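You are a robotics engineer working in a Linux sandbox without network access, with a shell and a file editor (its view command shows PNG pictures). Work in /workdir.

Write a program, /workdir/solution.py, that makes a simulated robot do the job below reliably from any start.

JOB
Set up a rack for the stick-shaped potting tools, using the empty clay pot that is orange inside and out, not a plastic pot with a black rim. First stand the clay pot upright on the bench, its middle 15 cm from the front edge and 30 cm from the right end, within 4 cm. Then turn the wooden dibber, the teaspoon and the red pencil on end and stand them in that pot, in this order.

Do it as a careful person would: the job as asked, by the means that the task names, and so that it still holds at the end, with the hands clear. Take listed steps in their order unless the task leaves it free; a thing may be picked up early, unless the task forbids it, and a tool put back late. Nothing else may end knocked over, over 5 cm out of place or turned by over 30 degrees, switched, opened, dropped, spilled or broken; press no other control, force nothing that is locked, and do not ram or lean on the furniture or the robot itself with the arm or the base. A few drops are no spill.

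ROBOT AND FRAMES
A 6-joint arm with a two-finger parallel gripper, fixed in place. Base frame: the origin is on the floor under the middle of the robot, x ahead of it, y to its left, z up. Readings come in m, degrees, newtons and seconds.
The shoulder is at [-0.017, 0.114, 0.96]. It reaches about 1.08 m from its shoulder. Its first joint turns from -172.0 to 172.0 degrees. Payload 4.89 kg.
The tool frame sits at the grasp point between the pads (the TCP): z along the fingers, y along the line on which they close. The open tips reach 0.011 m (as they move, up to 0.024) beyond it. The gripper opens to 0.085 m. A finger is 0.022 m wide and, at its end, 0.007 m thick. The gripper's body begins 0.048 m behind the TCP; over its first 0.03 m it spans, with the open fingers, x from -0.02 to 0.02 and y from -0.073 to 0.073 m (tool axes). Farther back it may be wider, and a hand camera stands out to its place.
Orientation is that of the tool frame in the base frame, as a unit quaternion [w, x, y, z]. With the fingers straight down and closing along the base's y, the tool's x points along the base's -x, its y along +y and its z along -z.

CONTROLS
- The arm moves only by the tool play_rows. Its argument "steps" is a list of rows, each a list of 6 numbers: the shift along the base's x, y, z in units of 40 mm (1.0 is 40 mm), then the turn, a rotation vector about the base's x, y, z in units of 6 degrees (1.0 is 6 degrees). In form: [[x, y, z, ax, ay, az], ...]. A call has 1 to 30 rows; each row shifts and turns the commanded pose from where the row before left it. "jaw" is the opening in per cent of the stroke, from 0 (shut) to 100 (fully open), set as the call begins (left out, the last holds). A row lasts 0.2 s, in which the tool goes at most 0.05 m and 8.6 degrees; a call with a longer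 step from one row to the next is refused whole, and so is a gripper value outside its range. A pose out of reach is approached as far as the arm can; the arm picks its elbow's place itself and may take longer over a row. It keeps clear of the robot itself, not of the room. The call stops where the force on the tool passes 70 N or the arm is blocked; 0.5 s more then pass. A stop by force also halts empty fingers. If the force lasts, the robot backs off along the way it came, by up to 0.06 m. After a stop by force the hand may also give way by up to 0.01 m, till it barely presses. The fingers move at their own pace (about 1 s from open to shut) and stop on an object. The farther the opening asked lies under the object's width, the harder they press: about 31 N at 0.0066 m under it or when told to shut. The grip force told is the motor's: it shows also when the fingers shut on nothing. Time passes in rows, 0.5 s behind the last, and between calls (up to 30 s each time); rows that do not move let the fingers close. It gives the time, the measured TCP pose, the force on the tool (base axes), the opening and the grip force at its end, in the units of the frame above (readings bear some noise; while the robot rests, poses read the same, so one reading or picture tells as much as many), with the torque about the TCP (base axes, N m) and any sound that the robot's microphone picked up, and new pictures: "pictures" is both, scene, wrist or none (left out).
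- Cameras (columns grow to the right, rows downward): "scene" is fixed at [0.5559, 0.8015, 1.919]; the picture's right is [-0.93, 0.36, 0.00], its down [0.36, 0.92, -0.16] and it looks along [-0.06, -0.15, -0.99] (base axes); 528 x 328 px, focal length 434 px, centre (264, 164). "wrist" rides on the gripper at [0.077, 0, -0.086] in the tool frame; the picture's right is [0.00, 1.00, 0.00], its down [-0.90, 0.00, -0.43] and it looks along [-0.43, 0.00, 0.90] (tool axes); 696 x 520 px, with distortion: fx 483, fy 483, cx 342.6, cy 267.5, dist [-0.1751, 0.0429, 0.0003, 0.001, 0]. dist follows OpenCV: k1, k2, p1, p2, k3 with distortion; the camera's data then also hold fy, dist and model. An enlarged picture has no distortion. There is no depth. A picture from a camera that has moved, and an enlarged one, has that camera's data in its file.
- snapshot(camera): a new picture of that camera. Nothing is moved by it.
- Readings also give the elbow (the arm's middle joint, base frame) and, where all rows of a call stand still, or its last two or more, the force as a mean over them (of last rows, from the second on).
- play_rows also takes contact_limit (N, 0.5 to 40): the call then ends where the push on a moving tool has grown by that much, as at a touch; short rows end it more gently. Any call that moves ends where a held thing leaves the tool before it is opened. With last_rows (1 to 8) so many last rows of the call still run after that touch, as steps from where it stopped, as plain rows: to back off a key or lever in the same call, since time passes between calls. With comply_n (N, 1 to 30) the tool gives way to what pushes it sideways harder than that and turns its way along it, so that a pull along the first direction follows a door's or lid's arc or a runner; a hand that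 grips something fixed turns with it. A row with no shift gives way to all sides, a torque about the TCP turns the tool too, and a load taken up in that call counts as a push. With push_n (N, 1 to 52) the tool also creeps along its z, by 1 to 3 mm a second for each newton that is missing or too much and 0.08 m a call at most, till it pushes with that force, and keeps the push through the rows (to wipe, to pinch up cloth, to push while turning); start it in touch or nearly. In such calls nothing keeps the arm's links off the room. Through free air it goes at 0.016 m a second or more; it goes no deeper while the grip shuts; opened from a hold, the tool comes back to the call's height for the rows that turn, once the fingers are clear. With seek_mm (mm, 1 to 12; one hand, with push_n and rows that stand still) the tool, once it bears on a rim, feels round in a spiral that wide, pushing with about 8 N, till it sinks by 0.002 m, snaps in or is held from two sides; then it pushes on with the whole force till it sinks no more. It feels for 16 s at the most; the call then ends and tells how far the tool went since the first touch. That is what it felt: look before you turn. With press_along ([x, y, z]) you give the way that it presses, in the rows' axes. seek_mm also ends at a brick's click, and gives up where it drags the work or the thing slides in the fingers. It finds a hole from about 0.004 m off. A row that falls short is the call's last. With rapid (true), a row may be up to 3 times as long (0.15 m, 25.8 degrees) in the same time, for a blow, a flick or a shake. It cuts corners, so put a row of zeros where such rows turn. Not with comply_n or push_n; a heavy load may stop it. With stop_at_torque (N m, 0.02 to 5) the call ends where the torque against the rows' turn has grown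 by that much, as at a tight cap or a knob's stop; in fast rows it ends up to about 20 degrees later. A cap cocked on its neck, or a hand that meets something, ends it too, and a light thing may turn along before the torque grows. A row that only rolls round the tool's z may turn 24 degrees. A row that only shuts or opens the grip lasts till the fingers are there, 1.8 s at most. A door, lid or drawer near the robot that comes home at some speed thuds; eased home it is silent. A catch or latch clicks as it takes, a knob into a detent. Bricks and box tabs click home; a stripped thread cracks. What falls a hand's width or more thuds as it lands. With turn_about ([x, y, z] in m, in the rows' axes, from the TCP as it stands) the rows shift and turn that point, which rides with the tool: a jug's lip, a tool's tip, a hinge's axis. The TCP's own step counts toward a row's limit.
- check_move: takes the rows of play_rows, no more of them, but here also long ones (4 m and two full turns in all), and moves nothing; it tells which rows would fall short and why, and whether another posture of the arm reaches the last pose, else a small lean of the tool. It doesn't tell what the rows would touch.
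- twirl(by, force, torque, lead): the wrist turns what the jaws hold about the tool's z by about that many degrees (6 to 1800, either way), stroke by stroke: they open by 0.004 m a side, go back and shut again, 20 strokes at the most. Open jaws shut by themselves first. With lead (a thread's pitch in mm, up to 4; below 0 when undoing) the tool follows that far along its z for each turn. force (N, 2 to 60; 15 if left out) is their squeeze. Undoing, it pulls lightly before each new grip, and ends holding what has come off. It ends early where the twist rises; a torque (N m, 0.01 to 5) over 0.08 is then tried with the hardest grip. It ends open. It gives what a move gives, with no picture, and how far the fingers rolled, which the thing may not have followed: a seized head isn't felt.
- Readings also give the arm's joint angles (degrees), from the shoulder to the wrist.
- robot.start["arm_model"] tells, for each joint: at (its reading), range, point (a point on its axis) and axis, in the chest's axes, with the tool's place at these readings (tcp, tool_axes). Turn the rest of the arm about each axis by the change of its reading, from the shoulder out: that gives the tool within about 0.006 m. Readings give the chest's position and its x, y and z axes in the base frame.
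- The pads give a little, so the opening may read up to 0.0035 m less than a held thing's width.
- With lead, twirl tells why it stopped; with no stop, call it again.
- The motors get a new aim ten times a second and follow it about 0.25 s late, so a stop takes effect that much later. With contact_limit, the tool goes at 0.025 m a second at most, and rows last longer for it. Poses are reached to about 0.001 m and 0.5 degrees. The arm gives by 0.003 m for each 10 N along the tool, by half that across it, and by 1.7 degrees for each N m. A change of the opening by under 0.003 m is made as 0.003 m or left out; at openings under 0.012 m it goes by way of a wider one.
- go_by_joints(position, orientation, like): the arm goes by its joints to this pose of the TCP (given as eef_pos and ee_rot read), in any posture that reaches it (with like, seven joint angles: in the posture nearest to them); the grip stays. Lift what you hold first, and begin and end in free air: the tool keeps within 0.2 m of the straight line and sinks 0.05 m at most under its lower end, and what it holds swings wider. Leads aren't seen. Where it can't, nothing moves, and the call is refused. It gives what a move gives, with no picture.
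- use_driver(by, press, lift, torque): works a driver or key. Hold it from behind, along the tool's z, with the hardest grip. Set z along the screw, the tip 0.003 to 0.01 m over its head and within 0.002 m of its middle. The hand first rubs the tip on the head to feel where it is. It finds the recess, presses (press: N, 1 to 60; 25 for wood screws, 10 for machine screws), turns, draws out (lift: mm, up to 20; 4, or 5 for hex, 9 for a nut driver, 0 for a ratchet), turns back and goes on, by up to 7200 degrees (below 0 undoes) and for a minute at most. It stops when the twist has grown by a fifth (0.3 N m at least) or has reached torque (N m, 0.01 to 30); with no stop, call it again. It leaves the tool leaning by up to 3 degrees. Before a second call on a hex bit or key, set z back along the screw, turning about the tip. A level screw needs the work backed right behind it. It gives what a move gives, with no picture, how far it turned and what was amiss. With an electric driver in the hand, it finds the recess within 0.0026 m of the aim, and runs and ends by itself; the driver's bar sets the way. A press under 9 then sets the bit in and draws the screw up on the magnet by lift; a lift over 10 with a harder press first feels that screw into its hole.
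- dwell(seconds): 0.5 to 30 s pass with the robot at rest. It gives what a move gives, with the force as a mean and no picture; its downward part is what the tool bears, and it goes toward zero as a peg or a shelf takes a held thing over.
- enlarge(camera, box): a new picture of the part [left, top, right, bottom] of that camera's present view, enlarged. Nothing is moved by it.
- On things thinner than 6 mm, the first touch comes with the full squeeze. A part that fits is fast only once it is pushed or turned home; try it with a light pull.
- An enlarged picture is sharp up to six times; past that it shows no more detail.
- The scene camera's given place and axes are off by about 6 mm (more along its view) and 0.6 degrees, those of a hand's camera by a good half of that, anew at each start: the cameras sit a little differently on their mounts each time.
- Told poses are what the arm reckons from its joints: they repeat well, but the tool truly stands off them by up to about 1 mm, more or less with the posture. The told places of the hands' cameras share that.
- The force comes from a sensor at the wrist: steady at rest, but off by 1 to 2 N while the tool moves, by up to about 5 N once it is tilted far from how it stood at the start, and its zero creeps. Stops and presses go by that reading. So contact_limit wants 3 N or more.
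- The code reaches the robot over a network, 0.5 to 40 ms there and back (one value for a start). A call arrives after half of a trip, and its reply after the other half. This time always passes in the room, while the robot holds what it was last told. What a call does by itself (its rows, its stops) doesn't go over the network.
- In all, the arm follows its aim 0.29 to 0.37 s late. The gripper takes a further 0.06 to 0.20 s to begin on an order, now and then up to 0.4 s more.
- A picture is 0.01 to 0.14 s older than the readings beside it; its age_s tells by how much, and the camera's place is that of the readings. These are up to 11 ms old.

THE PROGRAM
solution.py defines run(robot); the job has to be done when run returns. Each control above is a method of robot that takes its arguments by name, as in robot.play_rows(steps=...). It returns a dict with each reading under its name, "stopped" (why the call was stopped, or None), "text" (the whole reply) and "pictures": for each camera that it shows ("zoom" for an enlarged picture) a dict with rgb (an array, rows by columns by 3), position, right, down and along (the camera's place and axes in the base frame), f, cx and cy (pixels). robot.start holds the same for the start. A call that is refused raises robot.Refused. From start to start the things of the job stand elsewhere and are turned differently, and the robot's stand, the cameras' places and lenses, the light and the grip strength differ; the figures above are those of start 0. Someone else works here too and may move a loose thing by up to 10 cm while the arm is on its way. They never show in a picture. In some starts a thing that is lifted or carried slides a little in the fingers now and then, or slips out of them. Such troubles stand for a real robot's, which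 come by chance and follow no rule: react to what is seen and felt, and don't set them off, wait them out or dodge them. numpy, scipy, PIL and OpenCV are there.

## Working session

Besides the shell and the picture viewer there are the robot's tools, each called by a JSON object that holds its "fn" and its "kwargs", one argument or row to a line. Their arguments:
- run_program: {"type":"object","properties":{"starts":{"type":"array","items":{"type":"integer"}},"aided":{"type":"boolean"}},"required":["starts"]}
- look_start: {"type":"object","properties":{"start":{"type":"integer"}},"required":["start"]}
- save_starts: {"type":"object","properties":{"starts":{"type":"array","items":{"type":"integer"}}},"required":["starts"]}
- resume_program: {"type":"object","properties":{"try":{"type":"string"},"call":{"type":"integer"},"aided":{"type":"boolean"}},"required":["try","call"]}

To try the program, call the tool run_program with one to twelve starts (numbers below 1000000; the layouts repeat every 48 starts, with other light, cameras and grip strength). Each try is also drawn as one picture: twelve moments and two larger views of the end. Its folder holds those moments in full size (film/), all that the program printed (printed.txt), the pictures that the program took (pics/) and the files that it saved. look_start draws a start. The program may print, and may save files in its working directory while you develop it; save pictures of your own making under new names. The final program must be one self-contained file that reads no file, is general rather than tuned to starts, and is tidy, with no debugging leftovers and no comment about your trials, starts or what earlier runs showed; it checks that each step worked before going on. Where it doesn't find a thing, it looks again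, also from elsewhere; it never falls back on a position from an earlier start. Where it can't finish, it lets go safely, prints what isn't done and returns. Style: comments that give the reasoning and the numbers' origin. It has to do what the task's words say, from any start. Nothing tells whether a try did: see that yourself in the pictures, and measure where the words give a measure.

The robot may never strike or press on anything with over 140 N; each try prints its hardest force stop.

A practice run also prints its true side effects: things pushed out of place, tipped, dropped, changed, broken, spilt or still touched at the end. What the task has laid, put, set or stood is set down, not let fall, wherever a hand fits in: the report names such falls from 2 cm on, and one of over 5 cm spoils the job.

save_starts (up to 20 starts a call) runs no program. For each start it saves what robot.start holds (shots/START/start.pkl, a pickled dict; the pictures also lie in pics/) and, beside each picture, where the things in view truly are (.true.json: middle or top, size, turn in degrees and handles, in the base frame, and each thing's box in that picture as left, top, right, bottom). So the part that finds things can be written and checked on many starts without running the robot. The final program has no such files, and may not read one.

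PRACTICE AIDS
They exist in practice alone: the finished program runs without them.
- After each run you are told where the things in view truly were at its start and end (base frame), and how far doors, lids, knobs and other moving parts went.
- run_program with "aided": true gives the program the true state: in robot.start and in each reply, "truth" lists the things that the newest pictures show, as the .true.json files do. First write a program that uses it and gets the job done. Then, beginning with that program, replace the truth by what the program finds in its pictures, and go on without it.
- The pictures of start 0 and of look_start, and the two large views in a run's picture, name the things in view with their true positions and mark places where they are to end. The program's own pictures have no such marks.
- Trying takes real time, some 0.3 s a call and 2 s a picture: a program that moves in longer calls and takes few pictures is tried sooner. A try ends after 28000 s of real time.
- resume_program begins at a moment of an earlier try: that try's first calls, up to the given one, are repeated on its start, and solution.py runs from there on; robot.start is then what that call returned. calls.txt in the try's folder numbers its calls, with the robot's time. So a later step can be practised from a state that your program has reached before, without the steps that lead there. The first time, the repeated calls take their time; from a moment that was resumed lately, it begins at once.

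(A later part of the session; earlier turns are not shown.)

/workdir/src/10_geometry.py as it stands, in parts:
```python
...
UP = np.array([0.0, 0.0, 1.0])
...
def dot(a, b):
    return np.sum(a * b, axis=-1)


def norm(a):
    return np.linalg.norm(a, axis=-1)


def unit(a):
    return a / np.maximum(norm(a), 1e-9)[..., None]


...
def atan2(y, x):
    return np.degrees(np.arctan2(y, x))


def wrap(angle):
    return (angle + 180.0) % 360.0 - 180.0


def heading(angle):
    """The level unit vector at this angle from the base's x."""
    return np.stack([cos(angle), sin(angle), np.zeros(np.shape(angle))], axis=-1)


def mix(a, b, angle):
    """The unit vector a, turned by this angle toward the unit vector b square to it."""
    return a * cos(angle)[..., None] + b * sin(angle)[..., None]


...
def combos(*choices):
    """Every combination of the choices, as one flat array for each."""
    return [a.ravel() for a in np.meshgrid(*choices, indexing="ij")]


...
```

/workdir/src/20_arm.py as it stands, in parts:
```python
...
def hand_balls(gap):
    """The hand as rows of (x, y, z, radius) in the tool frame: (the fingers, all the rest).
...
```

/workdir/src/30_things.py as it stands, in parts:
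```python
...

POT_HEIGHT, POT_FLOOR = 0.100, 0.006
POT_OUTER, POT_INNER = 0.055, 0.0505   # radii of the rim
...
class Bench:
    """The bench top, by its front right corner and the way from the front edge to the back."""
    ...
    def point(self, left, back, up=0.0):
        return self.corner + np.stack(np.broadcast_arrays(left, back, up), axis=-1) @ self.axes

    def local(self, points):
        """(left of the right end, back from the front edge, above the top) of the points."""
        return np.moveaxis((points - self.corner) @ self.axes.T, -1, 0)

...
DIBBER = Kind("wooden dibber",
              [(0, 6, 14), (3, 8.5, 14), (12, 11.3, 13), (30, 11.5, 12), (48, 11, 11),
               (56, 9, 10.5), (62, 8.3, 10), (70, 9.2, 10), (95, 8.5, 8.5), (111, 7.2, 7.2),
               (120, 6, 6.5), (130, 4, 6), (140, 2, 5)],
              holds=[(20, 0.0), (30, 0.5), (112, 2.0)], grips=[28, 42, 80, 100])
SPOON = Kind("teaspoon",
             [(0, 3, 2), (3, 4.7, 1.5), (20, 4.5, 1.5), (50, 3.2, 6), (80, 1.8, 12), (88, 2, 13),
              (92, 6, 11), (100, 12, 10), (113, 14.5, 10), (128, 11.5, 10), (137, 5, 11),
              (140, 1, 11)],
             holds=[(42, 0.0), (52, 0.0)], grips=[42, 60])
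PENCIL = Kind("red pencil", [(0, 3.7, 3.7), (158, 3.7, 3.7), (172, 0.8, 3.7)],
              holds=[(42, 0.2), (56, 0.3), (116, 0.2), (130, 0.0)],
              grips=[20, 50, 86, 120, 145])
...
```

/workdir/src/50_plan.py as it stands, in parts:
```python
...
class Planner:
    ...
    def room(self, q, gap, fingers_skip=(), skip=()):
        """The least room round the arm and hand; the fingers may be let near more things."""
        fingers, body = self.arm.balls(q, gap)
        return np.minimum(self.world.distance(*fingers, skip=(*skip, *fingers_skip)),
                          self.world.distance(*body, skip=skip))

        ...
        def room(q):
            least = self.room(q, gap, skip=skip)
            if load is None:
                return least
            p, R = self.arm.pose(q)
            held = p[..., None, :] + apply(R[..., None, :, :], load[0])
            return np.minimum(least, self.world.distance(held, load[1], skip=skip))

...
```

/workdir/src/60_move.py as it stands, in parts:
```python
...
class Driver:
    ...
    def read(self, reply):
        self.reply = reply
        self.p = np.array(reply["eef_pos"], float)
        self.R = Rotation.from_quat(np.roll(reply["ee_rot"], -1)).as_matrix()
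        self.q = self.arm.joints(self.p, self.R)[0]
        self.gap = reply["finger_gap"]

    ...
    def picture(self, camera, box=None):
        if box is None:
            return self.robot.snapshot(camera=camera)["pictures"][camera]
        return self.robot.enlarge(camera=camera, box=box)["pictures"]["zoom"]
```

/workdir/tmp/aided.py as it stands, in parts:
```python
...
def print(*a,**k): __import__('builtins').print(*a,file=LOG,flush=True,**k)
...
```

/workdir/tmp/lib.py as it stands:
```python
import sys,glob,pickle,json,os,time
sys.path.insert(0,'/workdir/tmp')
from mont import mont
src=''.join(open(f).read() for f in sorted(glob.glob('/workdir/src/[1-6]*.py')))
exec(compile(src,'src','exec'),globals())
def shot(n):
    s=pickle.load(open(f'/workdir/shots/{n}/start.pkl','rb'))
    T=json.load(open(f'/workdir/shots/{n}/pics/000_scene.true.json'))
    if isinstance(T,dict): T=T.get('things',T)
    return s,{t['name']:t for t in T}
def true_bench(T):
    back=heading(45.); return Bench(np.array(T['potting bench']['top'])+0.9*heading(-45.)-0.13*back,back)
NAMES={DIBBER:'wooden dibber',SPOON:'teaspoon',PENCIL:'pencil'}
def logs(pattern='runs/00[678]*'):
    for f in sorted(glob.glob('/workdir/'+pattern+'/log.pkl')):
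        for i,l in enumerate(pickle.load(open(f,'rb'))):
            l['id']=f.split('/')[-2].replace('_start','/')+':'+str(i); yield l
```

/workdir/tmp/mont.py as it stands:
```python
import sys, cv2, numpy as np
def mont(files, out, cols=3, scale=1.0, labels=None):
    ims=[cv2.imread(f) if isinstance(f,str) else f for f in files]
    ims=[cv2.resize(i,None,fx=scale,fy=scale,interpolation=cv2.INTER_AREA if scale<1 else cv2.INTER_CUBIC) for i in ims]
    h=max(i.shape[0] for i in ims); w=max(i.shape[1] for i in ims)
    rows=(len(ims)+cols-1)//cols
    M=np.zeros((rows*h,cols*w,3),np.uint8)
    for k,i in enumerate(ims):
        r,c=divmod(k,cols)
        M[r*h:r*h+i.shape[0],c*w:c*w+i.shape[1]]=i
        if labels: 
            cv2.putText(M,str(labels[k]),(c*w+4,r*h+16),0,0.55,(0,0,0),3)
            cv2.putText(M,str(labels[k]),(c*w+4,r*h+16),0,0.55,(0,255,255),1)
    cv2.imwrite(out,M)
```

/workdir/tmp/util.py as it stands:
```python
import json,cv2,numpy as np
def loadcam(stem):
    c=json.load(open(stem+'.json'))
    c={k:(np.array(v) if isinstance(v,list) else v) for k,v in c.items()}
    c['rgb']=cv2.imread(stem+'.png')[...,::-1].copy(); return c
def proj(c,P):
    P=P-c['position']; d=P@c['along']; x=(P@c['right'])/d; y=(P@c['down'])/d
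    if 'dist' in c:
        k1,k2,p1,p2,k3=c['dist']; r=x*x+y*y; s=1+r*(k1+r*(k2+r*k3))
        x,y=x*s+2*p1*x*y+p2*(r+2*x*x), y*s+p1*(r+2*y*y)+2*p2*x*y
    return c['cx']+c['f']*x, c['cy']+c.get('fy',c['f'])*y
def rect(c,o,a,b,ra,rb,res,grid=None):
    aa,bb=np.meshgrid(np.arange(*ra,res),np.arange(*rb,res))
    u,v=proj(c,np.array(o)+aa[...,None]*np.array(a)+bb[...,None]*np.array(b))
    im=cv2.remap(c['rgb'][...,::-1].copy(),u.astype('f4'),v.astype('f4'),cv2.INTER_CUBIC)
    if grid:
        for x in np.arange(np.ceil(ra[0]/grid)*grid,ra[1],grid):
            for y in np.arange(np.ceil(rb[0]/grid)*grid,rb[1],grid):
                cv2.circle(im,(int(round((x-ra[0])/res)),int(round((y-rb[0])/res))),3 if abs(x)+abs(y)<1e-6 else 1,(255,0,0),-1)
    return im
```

View /workdir/tmp/a.png

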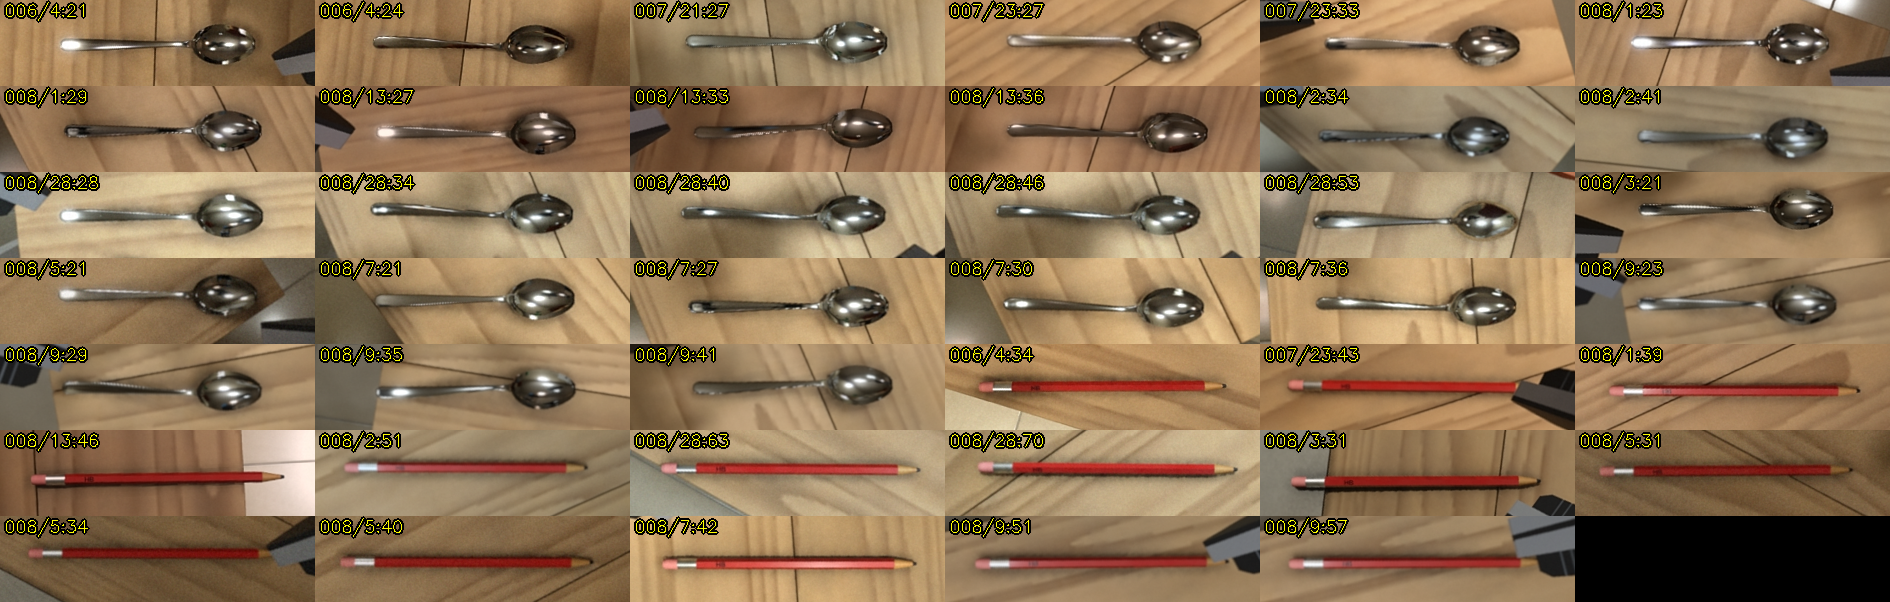

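View /workdir/tmp/b.png

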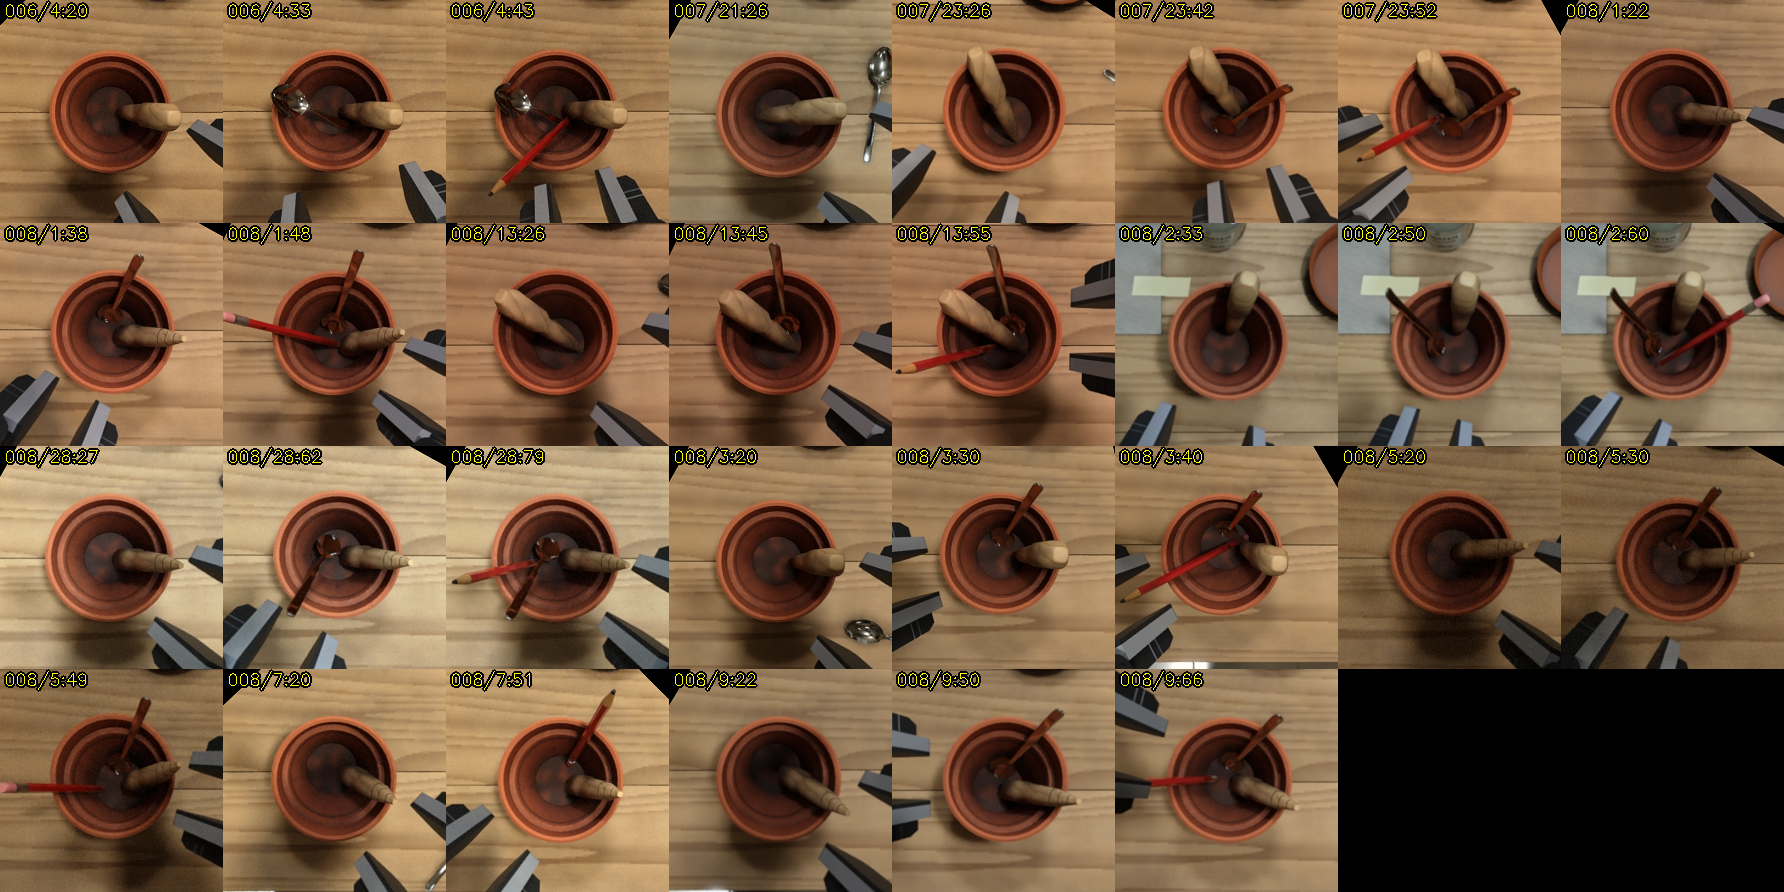

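```bash
cd /workdir && cat > src/40_sight.py <<'E'
# ---------------------------------------------------------------------------------------------
# Seeing. A thing is known by the steps in colour across its outline. Colours are compared as
# differences of logarithms, which the strength and the cast of the light drop out of.
# ---------------------------------------------------------------------------------------------

# Weights for log(red, green, blue), scaled so that a clear step from the wood to the thing is 1.
BRIGHT = np.array([1, 1, 1]) / 0.35     # the dibber's back, against the shade round it
GREY = np.array([-1, 0, 1]) / 0.20      # steel, against wood
PINK = np.array([1, -2, 1]) / 0.25      # red paint, even under a highlight
ORANGE = np.array([1, -1, 0]) / 0.25    # clay, in light and in shade
RIM = np.array([2, -1, 0]) / 0.30       # lit clay, against wood and against clay in shade


class Pattern:
    """Pairs of points across an outline. Each part is (colour weights, points on the outline as
    along, across and up from the thing's middle, the ways outward there)."""

    def __init__(self, *parts, round_=True):
        self.tints = np.concatenate([np.broadcast_to(tint, at.shape) for tint, at, _ in parts])
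        self.at = np.concatenate([at for _, at, _ in parts])
        self.out = np.concatenate([np.broadcast_to(out, at.shape) for _, at, out in parts])
        self.round = round_

    def pairs(self, spread):
        return np.array([self.at - spread * self.out, self.at + spread * self.out])


def sides(kind, tint, first, last, count):
    """The part of a pattern for both sides of a stick, between two places (mm)."""
    place, side = combos(np.linspace(first, last, count) / 1000, [1, -1])
    slope = (kind.radius(place + 0.002) - kind.radius(place - 0.002)) / 0.004
    return (tint, np.stack([place - kind.length / 2, side * kind.radius(place), kind.height(place)], -1),
            unit(np.stack([-slope, side, 0 * side], -1)))


def band(kind, tint, place, way, count):
    """The part of a pattern for a step across a stick at a place (mm), falling in this way."""
    place = np.full(count, place / 1000)
    across = np.linspace(-0.4, 0.4, count) * kind.radius(place)
    return tint, np.stack([place - kind.length / 2, across, kind.height(place)], -1), [way, 0, 0]


def ring(tint, radius, way, count):
    """The part of a pattern for a circle at the height of the pot's rim."""
    out = heading(np.arange(count) * 360 / count)
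    return tint, radius * out + POT_HEIGHT * UP, way * out


PATTERNS = {
    DIBBER: Pattern(sides(DIBBER, BRIGHT, 2, 138, 24), band(DIBBER, BRIGHT, 0, -1, 4),
                    band(DIBBER, BRIGHT, 140, 1, 2)),
    SPOON: Pattern(sides(SPOON, GREY, 4, 80, 11), sides(SPOON, GREY, 94, 136, 9),
                   band(SPOON, GREY, 0, -1, 3), band(SPOON, GREY, 140, 1, 3)),
    PENCIL: Pattern(sides(PENCIL, PINK, 27, 154, 16), sides(PENCIL, PINK, 3, 6, 2),
                    sides(PENCIL, GREY, 12, 20, 2), band(PENCIL, PINK, 23, -1, 3),
                    band(PENCIL, PINK, 158, 1, 3)),
    POT: Pattern(ring(RIM, POT_OUTER, 1, 36), ring(RIM, POT_INNER, -1, 36),
                 ring(ORANGE, POT_OUTER, 6, 18), round_=False),
}


class Camera:
    """A camera's place and axes, from a picture's data; given a pose, as seen from that."""

    def __init__(self, picture, p=np.zeros(3), R=np.eye(3)):
        self.position = (picture["position"] - p) @ R
        self.right, self.down, self.along = (picture[axis] @ R for axis in ("right", "down", "along"))


class Photo(Camera):
    """A picture that is read at points of the room. Where the hand hides it, it reads NaN."""

    def __init__(self, picture, hidden=()):
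        super().__init__(picture)
        self.focal = np.array([picture["f"], picture.get("fy", picture["f"])])
        self.centre = np.array([picture["cx"], picture["cy"]])
        self.dist = picture.get("dist", np.zeros(5))
        # The 8 keeps the grain in the darkest parts from counting as colour.
        self.log = np.log(cv2.GaussianBlur(picture["rgb"].astype(np.float32), (0, 0), 0.7) + 8)
        for centre, radius in hidden:
            self.hide(centre, radius)

    def pixels(self, points):
        x, y, depth = np.moveaxis((points - self.position) @ np.array(
            [self.right, self.down, self.along]).T, -1, 0)
        x, y = x / np.maximum(depth, 1e-3), y / np.maximum(depth, 1e-3)
        k1, k2, p1, p2, k3 = self.dist
        r = np.minimum(x * x + y * y, 1.5)   # the lens model does not hold far outside the picture
        gain = 1 + r * (k1 + r * (k2 + r * k3))
        bent = np.stack([x * gain + 2 * p1 * x * y + p2 * (r + 2 * x * x),
                         y * gain + 2 * p2 * x * y + p1 * (r + 2 * y * y)], axis=-1)
        return np.clip(self.centre + self.focal * bent, -5000, 5000)

    def hide(self, centre, radius):
        """Blank out a ball."""
        if dot(centre - self.position, self.along) > radius:
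            edge = centre + radius * mix(self.right, self.down, np.arange(0.0, 360, 30))
            cv2.fillConvexPoly(self.log, self.pixels(edge).round().astype(np.int32), [np.nan] * 3)

    def colours(self, points):
        """log(red, green, blue) at the points."""
        at = self.pixels(points).astype(np.float32).reshape(-1, points.shape[-2], 2)
        return np.concatenate([cv2.remap(self.log, at[row:row + 30000], None, cv2.INTER_LINEAR,
                                         borderValue=[np.nan] * 3)
                               for row in range(0, len(at), 30000)]).reshape(points.shape)

    def steps(self, pattern, spot, yaw):
        """How well each pair fits (-1 to 1, NaN if unseen) a thing lying at spot, turned by yaw."""
        along = heading(yaw)
        # A round thing's outline lies square to the line of sight.
        across = unit(np.cross(self.position - spot if pattern.round else UP, along))
        axes = np.stack(np.broadcast_arrays(along, across, UP), axis=-2)
        inner, outer = (self.colours(spot[..., None, :] + points @ axes)
                        for points in pattern.pairs(0.0016))
        return np.tanh(dot(inner - outer, pattern.tints))

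    def refine(self, pattern, spot, yaw, span=0.008):
        """(score, spot, yaw) of the best fit nearby, on ever finer grids."""
        grid = np.linspace(-1, 1, 7)
        along, across, turn = combos(grid, grid, grid if pattern.round else [0.0])
        for scale in (1.0, 0.4, 0.15):
            spots = spot + scale * (span * along[:, None] * heading(yaw)
                                    + 0.005 * across[:, None] * heading(yaw + 90))
            yaws = yaw + scale * 4 * turn
            scores = np.nansum(self.steps(pattern, spots, yaws), axis=-1) / len(pattern.at)
            best = np.argmax(scores)
            spot, yaw = spots[best], yaws[best]
        return scores[best], spot, yaw

    def search(self, pattern, bench, lefts, backs):
        """The best (score, spot, yaw) for a thing between these bounds on the bench, best first.

        The picture is drawn anew as seen from straight above, 1 mm to the pixel; every second
        pixel is tried as the middle, at every 4 degrees."""
        height, pad = pattern.at[:, 2].mean(), 100
        left, back = (np.arange(1000 * low - pad, 1000 * high + pad) / 1000 for low, high in (lefts, backs))
        plan = self.colours(bench.point(left[:, None], back, height))
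        if np.isnan(plan).all():
            return []
        plan = cv2.GaussianBlur(np.where(np.isnan(plan), np.nanmedian(plan[::5, ::5], axis=(0, 1)), plan), (0, 0), 1.0)
        tints, which = np.unique(pattern.tints, axis=0, return_inverse=True)
        layers = [plan @ tint for tint in tints.astype(np.float32)]
        rows, columns = len(left) - 2 * pad, len(back) - 2 * pad
        best = np.full(layers[0][:rows:2, :columns:2].shape, -np.inf, np.float32)
        yaws = np.zeros(best.shape)
        for yaw in np.arange(0.0, 360 if pattern.round else 1, 4):
            turned = pattern.pairs(0.0028) @ np.array([heading(yaw), heading(yaw + 90), UP]) @ bench.axes[:2].T
            total = 0
            for layer, *pair in zip(which.ravel(), *(pad + np.round(1000 * turned).astype(int))):
                inner, outer = (layers[layer][i:i + rows:2, j:j + columns:2] for i, j in pair)
                total = total + np.clip(inner - outer, -1, 1)
            yaws[total > best] = yaw
            best = np.maximum(best, total)
        peaks = np.argwhere(best == ndimage.maximum_filter(best, 7))
        peaks = peaks[np.argsort(-best[tuple(peaks.T)])[:6]]
        fits = [self.refine(pattern, bench.point(left[pad + 2 * i], back[pad + 2 * j]), yaws[i, j])
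                for i, j in peaks]
        return sorted(fits, key=lambda fit: -fit[0])


def hand_photo(picture, p, R, gap):
    """The hand camera's picture, without what the fingers and their links hide."""
    balls = np.concatenate(hand_balls(gap))
    return Photo(picture, zip(p + balls[:, :3] @ R.T, balls[:, 3] + 0.002))


E
python3 - <<'E'
s=open('/workdir/src/30_things.py').read()
s=s.replace('POT_HEIGHT, POT_FLOOR = 0.100','POT = "clay pot"\nPOT_HEIGHT, POT_FLOOR = 0.100')
open('/workdir/src/30_things.py','w').write(s)
E
cat > tmp/t5.py <<'E'
from lib import *
ims=[]
for l in logs('runs/008_start2'):
    if l['tag'] in('corner','pot_hover','pot_grip','hover teaspoon','view teaspoon','grip wooden dibber','grip red pencil'):
        ph=hand_photo(l['pic'],l['p'],l['R'],l['gap']); im=l['pic']['rgb'][...,::-1].copy(); m=np.isnan(ph.log[...,0])
        im[m]=im[m]//2+np.array([0,100,0],np.uint8); ims.append(im)
mont(ims[:8],'tmp/a.png',4,0.55)
E
python3 tmp/t5.py
```

```text
(no output)
```

View /workdir/tmp/a.png

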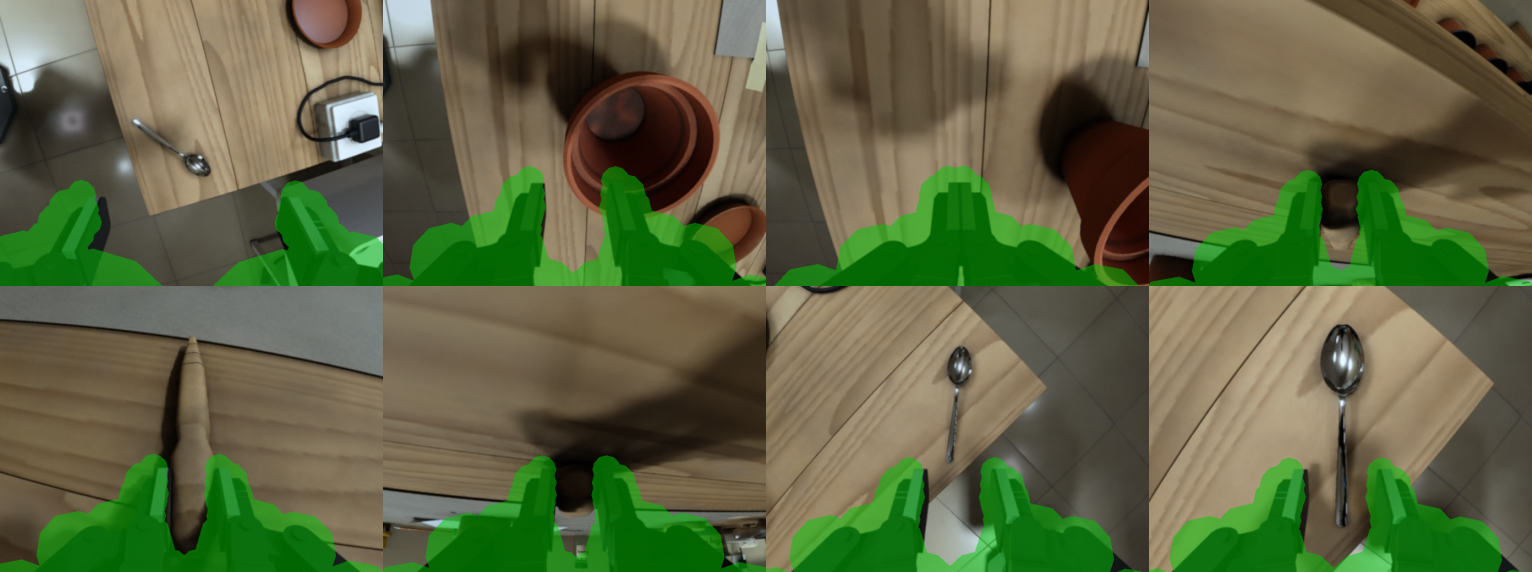

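```bash
cd /workdir && cat > tmp/t6.py <<'E'
from lib import *
NAMES[POT]='clay pot'
kinds=[[DIBBER,SPOON,PENCIL,POT][int(c)] for c in sys.argv[1]]
def bench_of(l): return true_bench(l['truth'])
for k in kinds:
    rows=[];t0=time.time()
    for l in logs():
        name=k if k==POT else k.name
        if not (l['tag'] in('view '+name,) or k==POT and l['tag'] in('pot','inpot red pencil') or l['tag']=='corner'): continue
        t=l['truth'][NAMES[k]]; c=np.array(t['centre'])
        b=bench_of(l); ph=hand_photo(l['pic'],l['p'],l['R'],l['gap'])
        ctr=b.local(ph.position+ph.along*(ph.position[2]-0.8)/-ph.along[2])
        fits=ph.search(PATTERNS[k],b,(max(0,ctr[0]-0.25),ctr[0]+0.25),(0,0.36))
        good=[f for f in fits if norm((f[1]-c)[:2])<0.02 and (k==POT or abs(wrap(f[2]-t['yaw']))<15)]
        bad=[f for f in fits if not any(f is g for g in good)]
        far=[f for f in bad if norm((f[1]-c)[:2])>0.1]
        if good:
            g=good[0]; e=g[1]-c; 
            rows.append((l['id'],g[0],bad[0][0] if bad else 0,far[0][0] if far else 0,1000*dot(e,heading(t['yaw'])),1000*dot(e,heading(t['yaw']+90)),0 if k==POT else wrap(g[2]-t['yaw'])))
        else: rows.append((l['id']+l['tag'][:6],np.nan,bad[0][0],far[0][0] if far else 0,np.nan,np.nan,np.nan))
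    print(name,len(rows),(time.time()-t0)/len(rows))
    A=np.array([r[1:] for r in rows]); np.set_printoptions(precision=2,suppress=True,linewidth=200)
    print(' true',np.sort(A[:,0])); print(' other',np.sort(A[:,1])[::-1][:10]); print(' far',np.sort(A[:,2])[::-1][:10])
    print(' err mean',np.nanmean(A[:,3:],0),'sd',np.nanstd(A[:,3:],0),'max',np.nanmax(np.abs(A[:,3:]),0))
    for r in rows:
        if not r[1]>r[2]+0.1 and 'corner' not in r[0]: print('  ',r[0],np.array(r[1:]))
E
python3 tmp/t6.py 0123
```

```text
wooden dibber 30 0.3005461454391479
 true [0.67 0.81 0.83 0.85 0.86 0.9  0.92 0.92 0.92 0.94 0.94 0.95 0.96 0.97 0.98 0.98 0.99 0.99  nan  nan  nan  nan  nan  nan  nan  nan  nan  nan  nan  nan]
 other [0.78 0.78 0.76 0.76 0.75 0.73 0.72 0.72 0.71 0.71]
 far [0.78 0.76 0.76 0.75 0.73 0.72 0.72 0.71 0.7  0.7 ]
 err mean [-1.89  0.44  0.19] sd [3.05 2.92 0.38] max [9.63 6.45 0.87]
   008/2:11 [ 0.86  0.76  0.76 -1.94 -4.95  0.4 ]
   008/2:24 [ 0.81  0.76  0.76 -6.81 -3.39  0.  ]
   008/3:11 [ 0.67  0.71  0.44 -9.63  4.77  0.2 ]
teaspoon 39 0.22754516968360314
 true [0.36 0.4  0.41 0.44 0.45 0.46 0.46 0.46 0.47 0.5  0.5  0.5  0.54 0.55 0.55 0.55 0.56 0.56 0.59 0.59 0.6  0.6  0.6  0.6  0.6  0.61 0.62 0.63 0.63 0.63 0.64 0.64 0.64 0.64 0.71 0.71 0.73 0.78  nan]
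 other [0.45 0.44 0.44 0.42 0.42 0.4  0.4  0.4  0.39 0.38]
 far [0.44 0.4  0.38 0.38 0.37 0.37 0.36 0.35 0.35 0.35]
 err mean [-0.57 -0.39  0.02] sd [3.63 2.51 1.32] max [13.09  5.52  3.53]
   006/4:24view t [ nan 0.45 0.3   nan  nan  nan]
   007/28:4 [0.46 0.37 0.3  0.71 1.33 1.87]
   008/13:4 [ 0.44  0.36  0.33  1.12 -0.54 -0.33]
   008/13:36 [  0.36   0.37   0.37 -13.09  -1.22  -3.13]
   008/28:4 [0.45 0.36 0.3  0.05 1.06 1.67]
   008/28:34 [ 0.4   0.34  0.34 -4.89  3.27 -1.47]
   008/28:53 [ 0.5   0.44  0.44 -4.15 -4.15  0.27]
   008/9:29 [ 0.46  0.37  0.37  3.96 -2.85 -2.33]
red pencil 26 0.2575379885160006
 true [0.92 0.93 0.93 0.94 0.97 0.97 0.97 0.97 0.97 0.99 0.99 0.99 0.99 0.99  nan  nan  nan  nan  nan  nan  nan  nan  nan  nan  nan  nan]
 other [0.83 0.82 0.82 0.79 0.77 0.75 0.74 0.73 0.73 0.72]
 far [0.29 0.28 0.28 0.27 0.27 0.27 0.19 0.19 0.18 0.18]
 err mean [-2.3  -0.25  0.04] sd [2.15 3.09 0.48] max [5.69 5.01 1.13]
clay pot 34 0.05644557756536147
 true [0.47 0.51 0.51 0.61 0.71 0.71 0.72 0.72 0.73 0.75 0.75 0.76 0.76 0.8  0.8  0.81 0.83 0.85 0.85 0.86 0.87 0.87  nan  nan  nan  nan  nan  nan  nan  nan  nan  nan  nan  nan]
 other [0.29 0.27 0.26 0.26 0.25 0.24 0.23 0.21 0.21 0.2 ]
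 far [0.29 0.27 0.26 0.26 0.25 0.24 0.23 0.21 0.2  0.2 ]
 err mean [-0.3  -0.07  0.  ] sd [2.56 2.41 0.  ] max [5.06 4.67 0.  ]
```

```bash
cd /workdir && cat > tmp/t7.py <<'E'
from lib import *
from util import rect
ims=[]
for k,tint in ((DIBBER,BRIGHT),(SPOON,GREY),(SPOON,BRIGHT),(PENCIL,PINK)):
    acc=[];st=[]
    for l in logs():
        if l['tag'] not in('view '+k.name,'view2 '+k.name): continue
        t=l['truth'][NAMES[k]]; c=np.array(t['centre'][:2]+[0.8])
        ph=hand_photo(l['pic'],l['p'],l['R'],l['gap'])
        s,c,yaw=ph.refine(PATTERNS[k],c,t['yaw'])
        if k is SPOON and (s<0.5 or t['tilt']>20): continue
        a,b=np.meshgrid(np.arange(-15,k.length*1000+15,0.125)/1000,np.arange(-22,22,0.125)/1000)
        P=c+(a-k.length/2)[...,None]*heading(yaw)+b[...,None]*heading(yaw+90)+k.height(a)[...,None]*UP
        v=ph.colours(P)@tint; acc.append(v-np.nanmedian(v)); st.append(ph.steps(PATTERNS[k],c,np.float64(yaw)))
    m=np.nanmean(acc,0); im=np.clip(128+m*45,0,255).astype('u1'); im=cv2.cvtColor(im,cv2.COLOR_GRAY2BGR)
    for pl in np.arange(0,k.length+1e-4,0.002):
        for sd in(1,-1): cv2.circle(im,(int((pl*1000+15)*8),int((22+sd*k.radius(pl)*1000)*8)),1,(0,0,255) if round(pl*1000)%10 else (0,255,255),-1)
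    ims.append(im); print(k.name,np.nanmean(st,0).round(1).tolist())
mont(ims,'tmp/a.png',1,0.9)
ims=[];lab=[]
for l in logs():
    if l['tag'] not in('corner','view wooden dibber'): continue
    b=true_bench(l['truth']); ph=hand_photo(l['pic'],l['p'],l['R'],l['gap']); c=np.array(l['truth']['wooden dibber']['centre'])
    ctr=b.local(ph.position+ph.along*(ph.position[2]-0.8)/-ph.along[2])
    f=[f for f in ph.search(PATTERNS[DIBBER],b,(max(0,ctr[0]-0.25),ctr[0]+0.25),(0,0.36)) if norm(f[1]-c)>0.1]
    if f and f[0][0]>0.5:
        s,c,yaw=f[0]; ims.append(rect(l['pic'],c+0.01*UP,heading(yaw),-heading(yaw+90),(-0.11,0.11),(-0.04,0.04),0.0008)); lab.append(f'{s:.2f}')
mont(ims,'tmp/b.png',6,1,lab)
E
python3 tmp/t7.py
```

```text
wooden dibber [0.3, 0.8, 0.8, 0.9, 0.9, 0.9, 1.0, 1.0, 0.9, 1.0, 0.9, 1.0, 1.0, 1.0, 1.0, 0.9, 1.0, 0.9, 1.0, 1.0, 1.0, 1.0, 0.9, 0.9, 1.0, 1.0, 1.0, 1.0, 1.0, 1.0, 1.0, 1.0, 1.0, 1.0, 1.0, 1.0, 1.0, 1.0, 1.0, 1.0, 1.0, 0.9, 1.0, 0.9, 1.0, 1.0, 0.8, 0.8, 0.9, 0.9, 0.9, 0.8, 0.6, 0.5]
teaspoon [0.8, 0.8, 0.8, 0.8, 0.8, 0.8, 0.8, 0.7, 0.7, 0.7, 0.7, 0.7, 0.8, 0.8, 0.8, 0.8, 0.8, 0.8, 0.8, 0.8, 0.8, 0.8, 0.1, 0.1, 0.2, 0.3, 0.2, 0.4, 0.4, 0.5, 0.4, 0.7, 0.4, 0.5, 0.4, 0.4, 0.6, 0.3, 0.6, 0.4, 0.7, 0.8, 0.8, 0.4, 0.5, 0.5]
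teaspoon [0.8, 0.8, 0.8, 0.8, 0.8, 0.8, 0.8, 0.7, 0.7, 0.7, 0.7, 0.7, 0.8, 0.8, 0.8, 0.8, 0.8, 0.8, 0.8, 0.8, 0.8, 0.8, 0.1, 0.1, 0.2, 0.3, 0.2, 0.4, 0.4, 0.5, 0.4, 0.7, 0.4, 0.5, 0.4, 0.4, 0.6, 0.3, 0.6, 0.4, 0.7, 0.8, 0.8, 0.4, 0.5, 0.5]
red pencil [1.0, 1.0, 1.0, 1.0, 1.0, 1.0, 1.0, 1.0, 1.0, 1.0, 1.0, 1.0, 1.0, 1.0, 1.0, 1.0, 1.0, 1.0, 1.0, 1.0, 1.0, 1.0, 1.0, 1.0, 1.0, 1.0, 1.0, 1.0, 1.0, 1.0, 1.0, 1.0, 1.0, 0.9, 1.0, 0.9, 0.9, 0.9, 0.9, 0.9, 1.0, 1.0, 1.0, 0.9, 0.9, 0.9]
```

View /workdir/tmp/a.png

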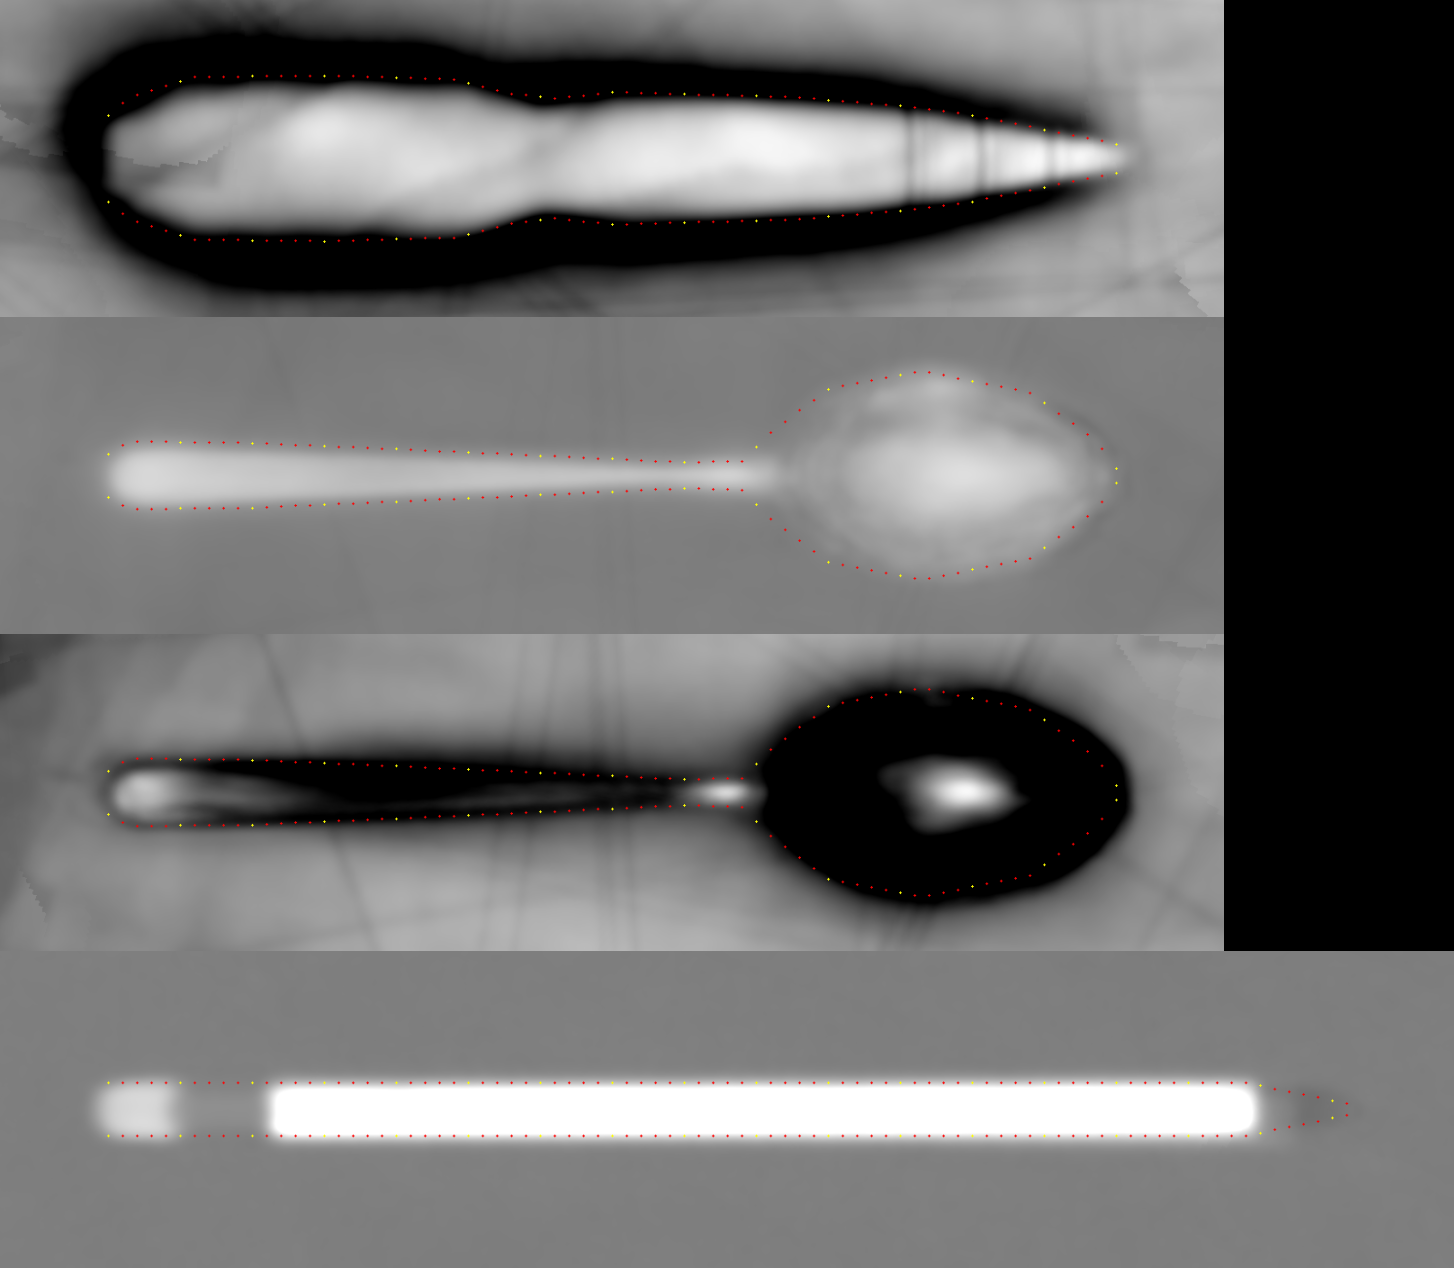

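View /workdir/tmp/b.png

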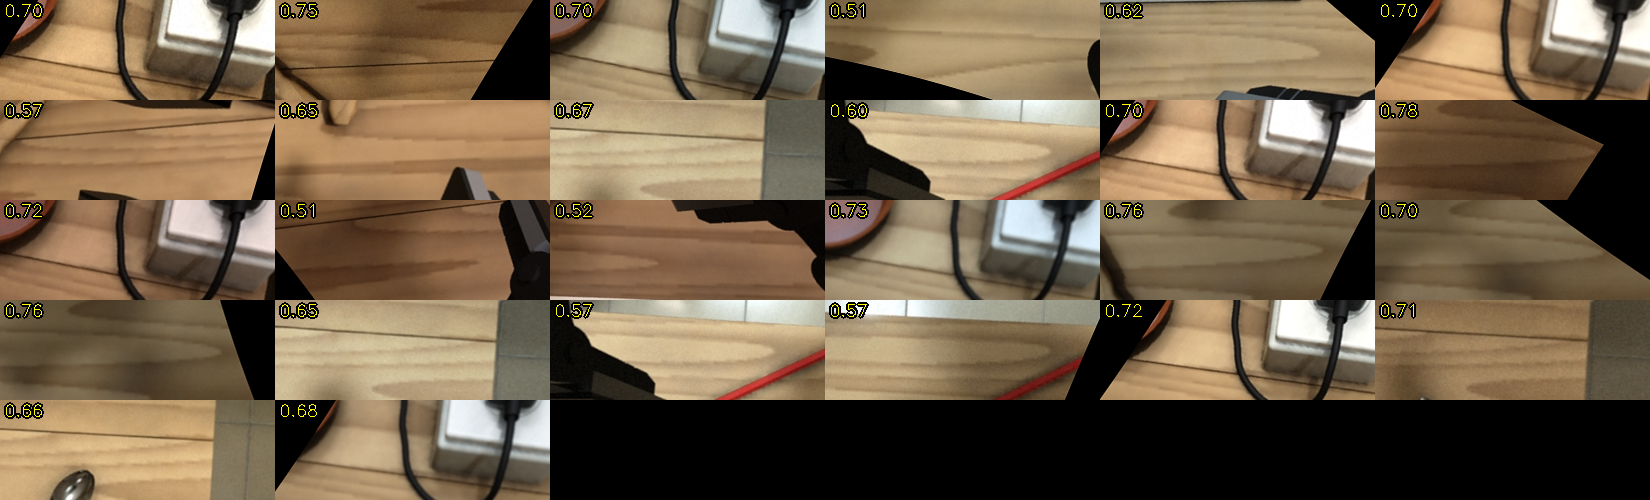

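```bash
cd /workdir && python3 - <<'E'
s=open('src/40_sight.py').read()
s=s.replace("BRIGHT = np.array([1, 1, 1]) / 0.35 ","BRIGHT = np.array([1, 1, 1]) / 0.90 ")
s=s.replace("def sides(kind, tint, first, last, count):","def sides(kind, tint, first, last, count, spread=1):")
s=s.replace("            unit(np.stack([-slope, side, 0 * side], -1)))","            spread * unit(np.stack([-slope, side, 0 * side], -1)))")
a=s.index("PATTERNS = {"); b=s.index("    PENCIL: Pattern")
s=s[:a]+'''PATTERNS = {
    DIBBER: Pattern(sides(DIBBER, BRIGHT, 2, 134, 20), band(DIBBER, BRIGHT, 0, -1, 5),
                    *[band(DIBBER, 2 * BRIGHT, groove - way, way, 2)
                      for groove in (111.5, 121.5) for way in (1, -1)]),
    SPOON: Pattern(sides(SPOON, GREY, 4, 84, 11), band(SPOON, GREY, 0, -1, 3),
                   sides(SPOON, -BRIGHT, 93, 138, 9), sides(SPOON, GREY, 104, 122, 4, spread=4)),
'''+s[b:]
s=s.replace("def hand_photo(",'''def find_corner(photo, near, facing, reach, turns, step):
    """The bench, from the front right corner of the wood within reach of the point near. The way
    to its back lies within turns of the heading facing. Also gives the share of the picture round
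    the corner that agrees: wood inside the two edges, none outside them.

    The wood is more strongly coloured than the floor; Otsu's rule puts the bound between them."""
    grid = np.arange(-reach, reach, step)

    def warmth(back):
        bench = Bench(near, heading(back))
        return bench, -photo.colours(bench.point(grid[:, None], grid)) @ GREY

    seen = warmth(facing)[1]
    seen = np.clip(40 * seen[np.isfinite(seen)], 0, 160).astype(np.uint8)
    bound = cv2.threshold(seen, 0, 1, cv2.THRESH_OTSU)[0] / 40
    # Bands 25 steps wide, either side of 150 steps of the front edge and 75 of the right end.
    shape = np.zeros((175, 100), np.float32)
    shape[:50], shape[:, :50] = -1, -1
    shape[25:50, 25:], shape[25:, 25:50] = 1, 1

    def fit(back):
        bench, wood = warmth(back)
        wood = np.nan_to_num(np.tanh(3 * (wood - bound))).astype(np.float32)
        score = cv2.filter2D(wood, -1, shape, anchor=(25, 25), borderType=cv2.BORDER_CONSTANT)
        i, j = np.unravel_index(np.argmax(score), score.shape)
        corner = bench.point(grid[i] - step / 2, grid[j] - step / 2)
        return score[i, j] / np.abs(shape).sum(), back, corner

    best = max(map(fit, facing + np.arange(-turns, turns + 1, 2.0)), key=lambda f: f[0])
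    share, back, corner = max(map(fit, best[1] + np.arange(-1.5, 1.6, 0.25)), key=lambda f: f[0])
    return Bench(corner, heading(back)), share


def hand_photo(''')
s=s.replace("balls[:, 3] + 0.002","balls[:, 3] + 0.003")
open('src/40_sight.py','w').write(s)
s=open('src/30_things.py').read()
s=s.replace('''[(0, 6, 14), (3, 8.5, 14), (12, 11.3, 13), (30, 11.5, 12), (48, 11, 11),
               (56, 9, 10.5), (62, 8.3, 10), (70, 9.2, 10), (95, 8.5, 8.5),''','''[(0, 6, 14), (3, 8, 14), (12, 11, 13), (30, 11.5, 12), (48, 11, 11),
               (56, 9, 10.5), (62, 8, 10), (70, 9, 10), (95, 8.3, 8.5),''')
s=s.replace("(92, 6, 11), (100, 12, 10), (113, 14.5, 10), (128, 11.5, 10), (137, 5, 11),\n              (140, 1, 11)]","(92, 7, 11), (100, 12.3, 10), (113, 14.5, 10), (128, 12, 10), (137, 6.5, 11),\n              (141, 1, 11)]")
open('src/30_things.py','w').write(s)
E
python3 tmp/t6.py 01
cat > tmp/t8.py <<'E'
from lib import *
for n in range(32):
    s,T=shot(n); tb=true_bench(T); t0=time.time()
    ph=Photo(s['pictures']['scene']); near=ph.position+ph.along*(ph.position[2]-0.8)/-ph.along[2]
    b,sh=find_corner(ph,near,atan2(near[1],near[0]),1.0,45,0.004)
    print(n,np.round(1000*tb.local(b.corner)[:2]),atan2(b.back[1],b.back[0]).round(1),round(float(sh),2),round(atan2(near[1],near[0])),end=' | ' if n%3<2 else '\n')
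print(time.time()-t0)
for l in logs():
    if l['tag']=='corner':
        tb=true_bench(l['truth']); ph=hand_photo(l['pic'],l['p'],l['R'],l['gap'])
        b,sh=find_corner(ph,tb.point(0.05,0.05),47,0.35,6,0.0015)
        print(l['id'],np.round(1000*tb.local(b.corner)[:2]),atan2(b.back[1],b.back[0]).round(1),round(float(sh),2),end=' | ')
E
python3 tmp/t8.py
```

```text
wooden dibber 30 0.3112823247909546
 true [0.62 0.62 0.63 0.69 0.73 0.74 0.75 0.75 0.75 0.77 0.77 0.78 0.79 0.8  0.83 0.87 0.89 0.9   nan  nan  nan  nan  nan  nan  nan  nan  nan  nan  nan  nan]
 other [0.53 0.52 0.52 0.5  0.5  0.48 0.47 0.47 0.47 0.46]
 far [0.53 0.52 0.52 0.5  0.5  0.48 0.47 0.47 0.47 0.46]
 err mean [-0.86  0.61  0.08] sd [2.51 2.93 0.57] max [5.95 6.29 1.2 ]
teaspoon 39 0.2505360505519769
 true [0.58 0.63 0.64 0.65 0.66 0.66 0.67 0.69 0.69 0.7  0.7  0.7  0.7  0.7  0.7  0.71 0.71 0.71 0.72 0.73 0.74 0.75 0.76 0.76 0.76 0.76 0.77 0.77 0.78 0.78 0.78 0.78 0.78 0.79 0.79 0.81 0.82 0.83 0.84]
 other [0.51 0.51 0.49 0.48 0.48 0.47 0.47 0.46 0.45 0.45]
 far [0.45 0.44 0.43 0.4  0.4  0.4  0.39 0.39 0.38 0.38]
 err mean [ 2.01 -0.54 -0.27] sd [2.94 2.31 1.46] max [6.23 6.2  2.67]
0 [591.   1.] 44.6 0.6 52 | 1 [447. 728.] 39.8 0.61 50 | 2 [421. 763.] 45.0 0.57 60
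3 [-101.  171.] 87.4 0.61 45 | 4 [593.   5.] 45.6 0.55 48 | 5 [403. 770.] 40.6 0.6 60
6 [620.  12.] 44.7 0.6 54 | 7 [ 316. -152.] 26.9 0.59 54 | 8 [374.  -8.] 44.9 0.59 54
9 [365. 767.] 44.4 0.55 53 | 10 [376.  -4.] 45.3 0.63 56 | 11 [ 3. -0.] 44.9 0.63 46
12 [582. -13.] 44.9 0.6 58 | 13 [580.   2.] 45.2 0.64 53 | 14 [526. -50.] 45.2 0.63 41
15 [-21.  14.] 47.5 0.52 56 | 16 [ 2. -1.] 44.7 0.67 54 | 17 [439. 786.] 46.1 0.53 52
18 [413. 742.] 40.1 0.56 48 | 19 [455. 763.] 44.4 0.63 55 | 20 [ 932. -248.] 12.4 0.42 49
21 [687.   1.] 44.7 0.59 59 | 22 [12.  4.] 45.1 0.6 58 | 23 [388.  -2.] 45.5 0.57 58
24 [425. 780.] 43.5 0.59 51 | 25 [-88. 176.] 90.8 0.71 44 | 26 [ 9. -3.] 45.1 0.74 56
27 [-9. -3.] 45.4 0.64 51 | 28 [ -4. -14.] 44.5 0.77 51 | 29 [-14.   2.] 45.8 0.64 58
30 [  3. -14.] 43.5 0.59 50 | 31 [ 6. -7.] 44.7 0.79 50 | 1.8209664821624756
006/4:4 [-132.  -65.] 54.0 0.29 | 007/21:4 [-13.  11.] 54.5 0.59 | 007/23:4 [5. 4.] 45.0 0.42 | 007/28:4 [-1. -3.] 45.8 0.69 | 008/1:4 [-9. 16.] 54.5 0.39 | 008/13:4 [-8. 17.] 54.5 0.55 | 008/2:4 [-2.  2.] 45.2 0.76 | 008/28:4 [-1. -3.] 45.8 0.68 | 008/3:4 [211.  -3.] 44.8 0.4 | 008/5:4 [-10.  19.] 54.5 0.53 | 008/7:4 [164. -17.] 39.5 0.39 | 008/9:4 [171. -16.] 39.5 0.44 | 
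```

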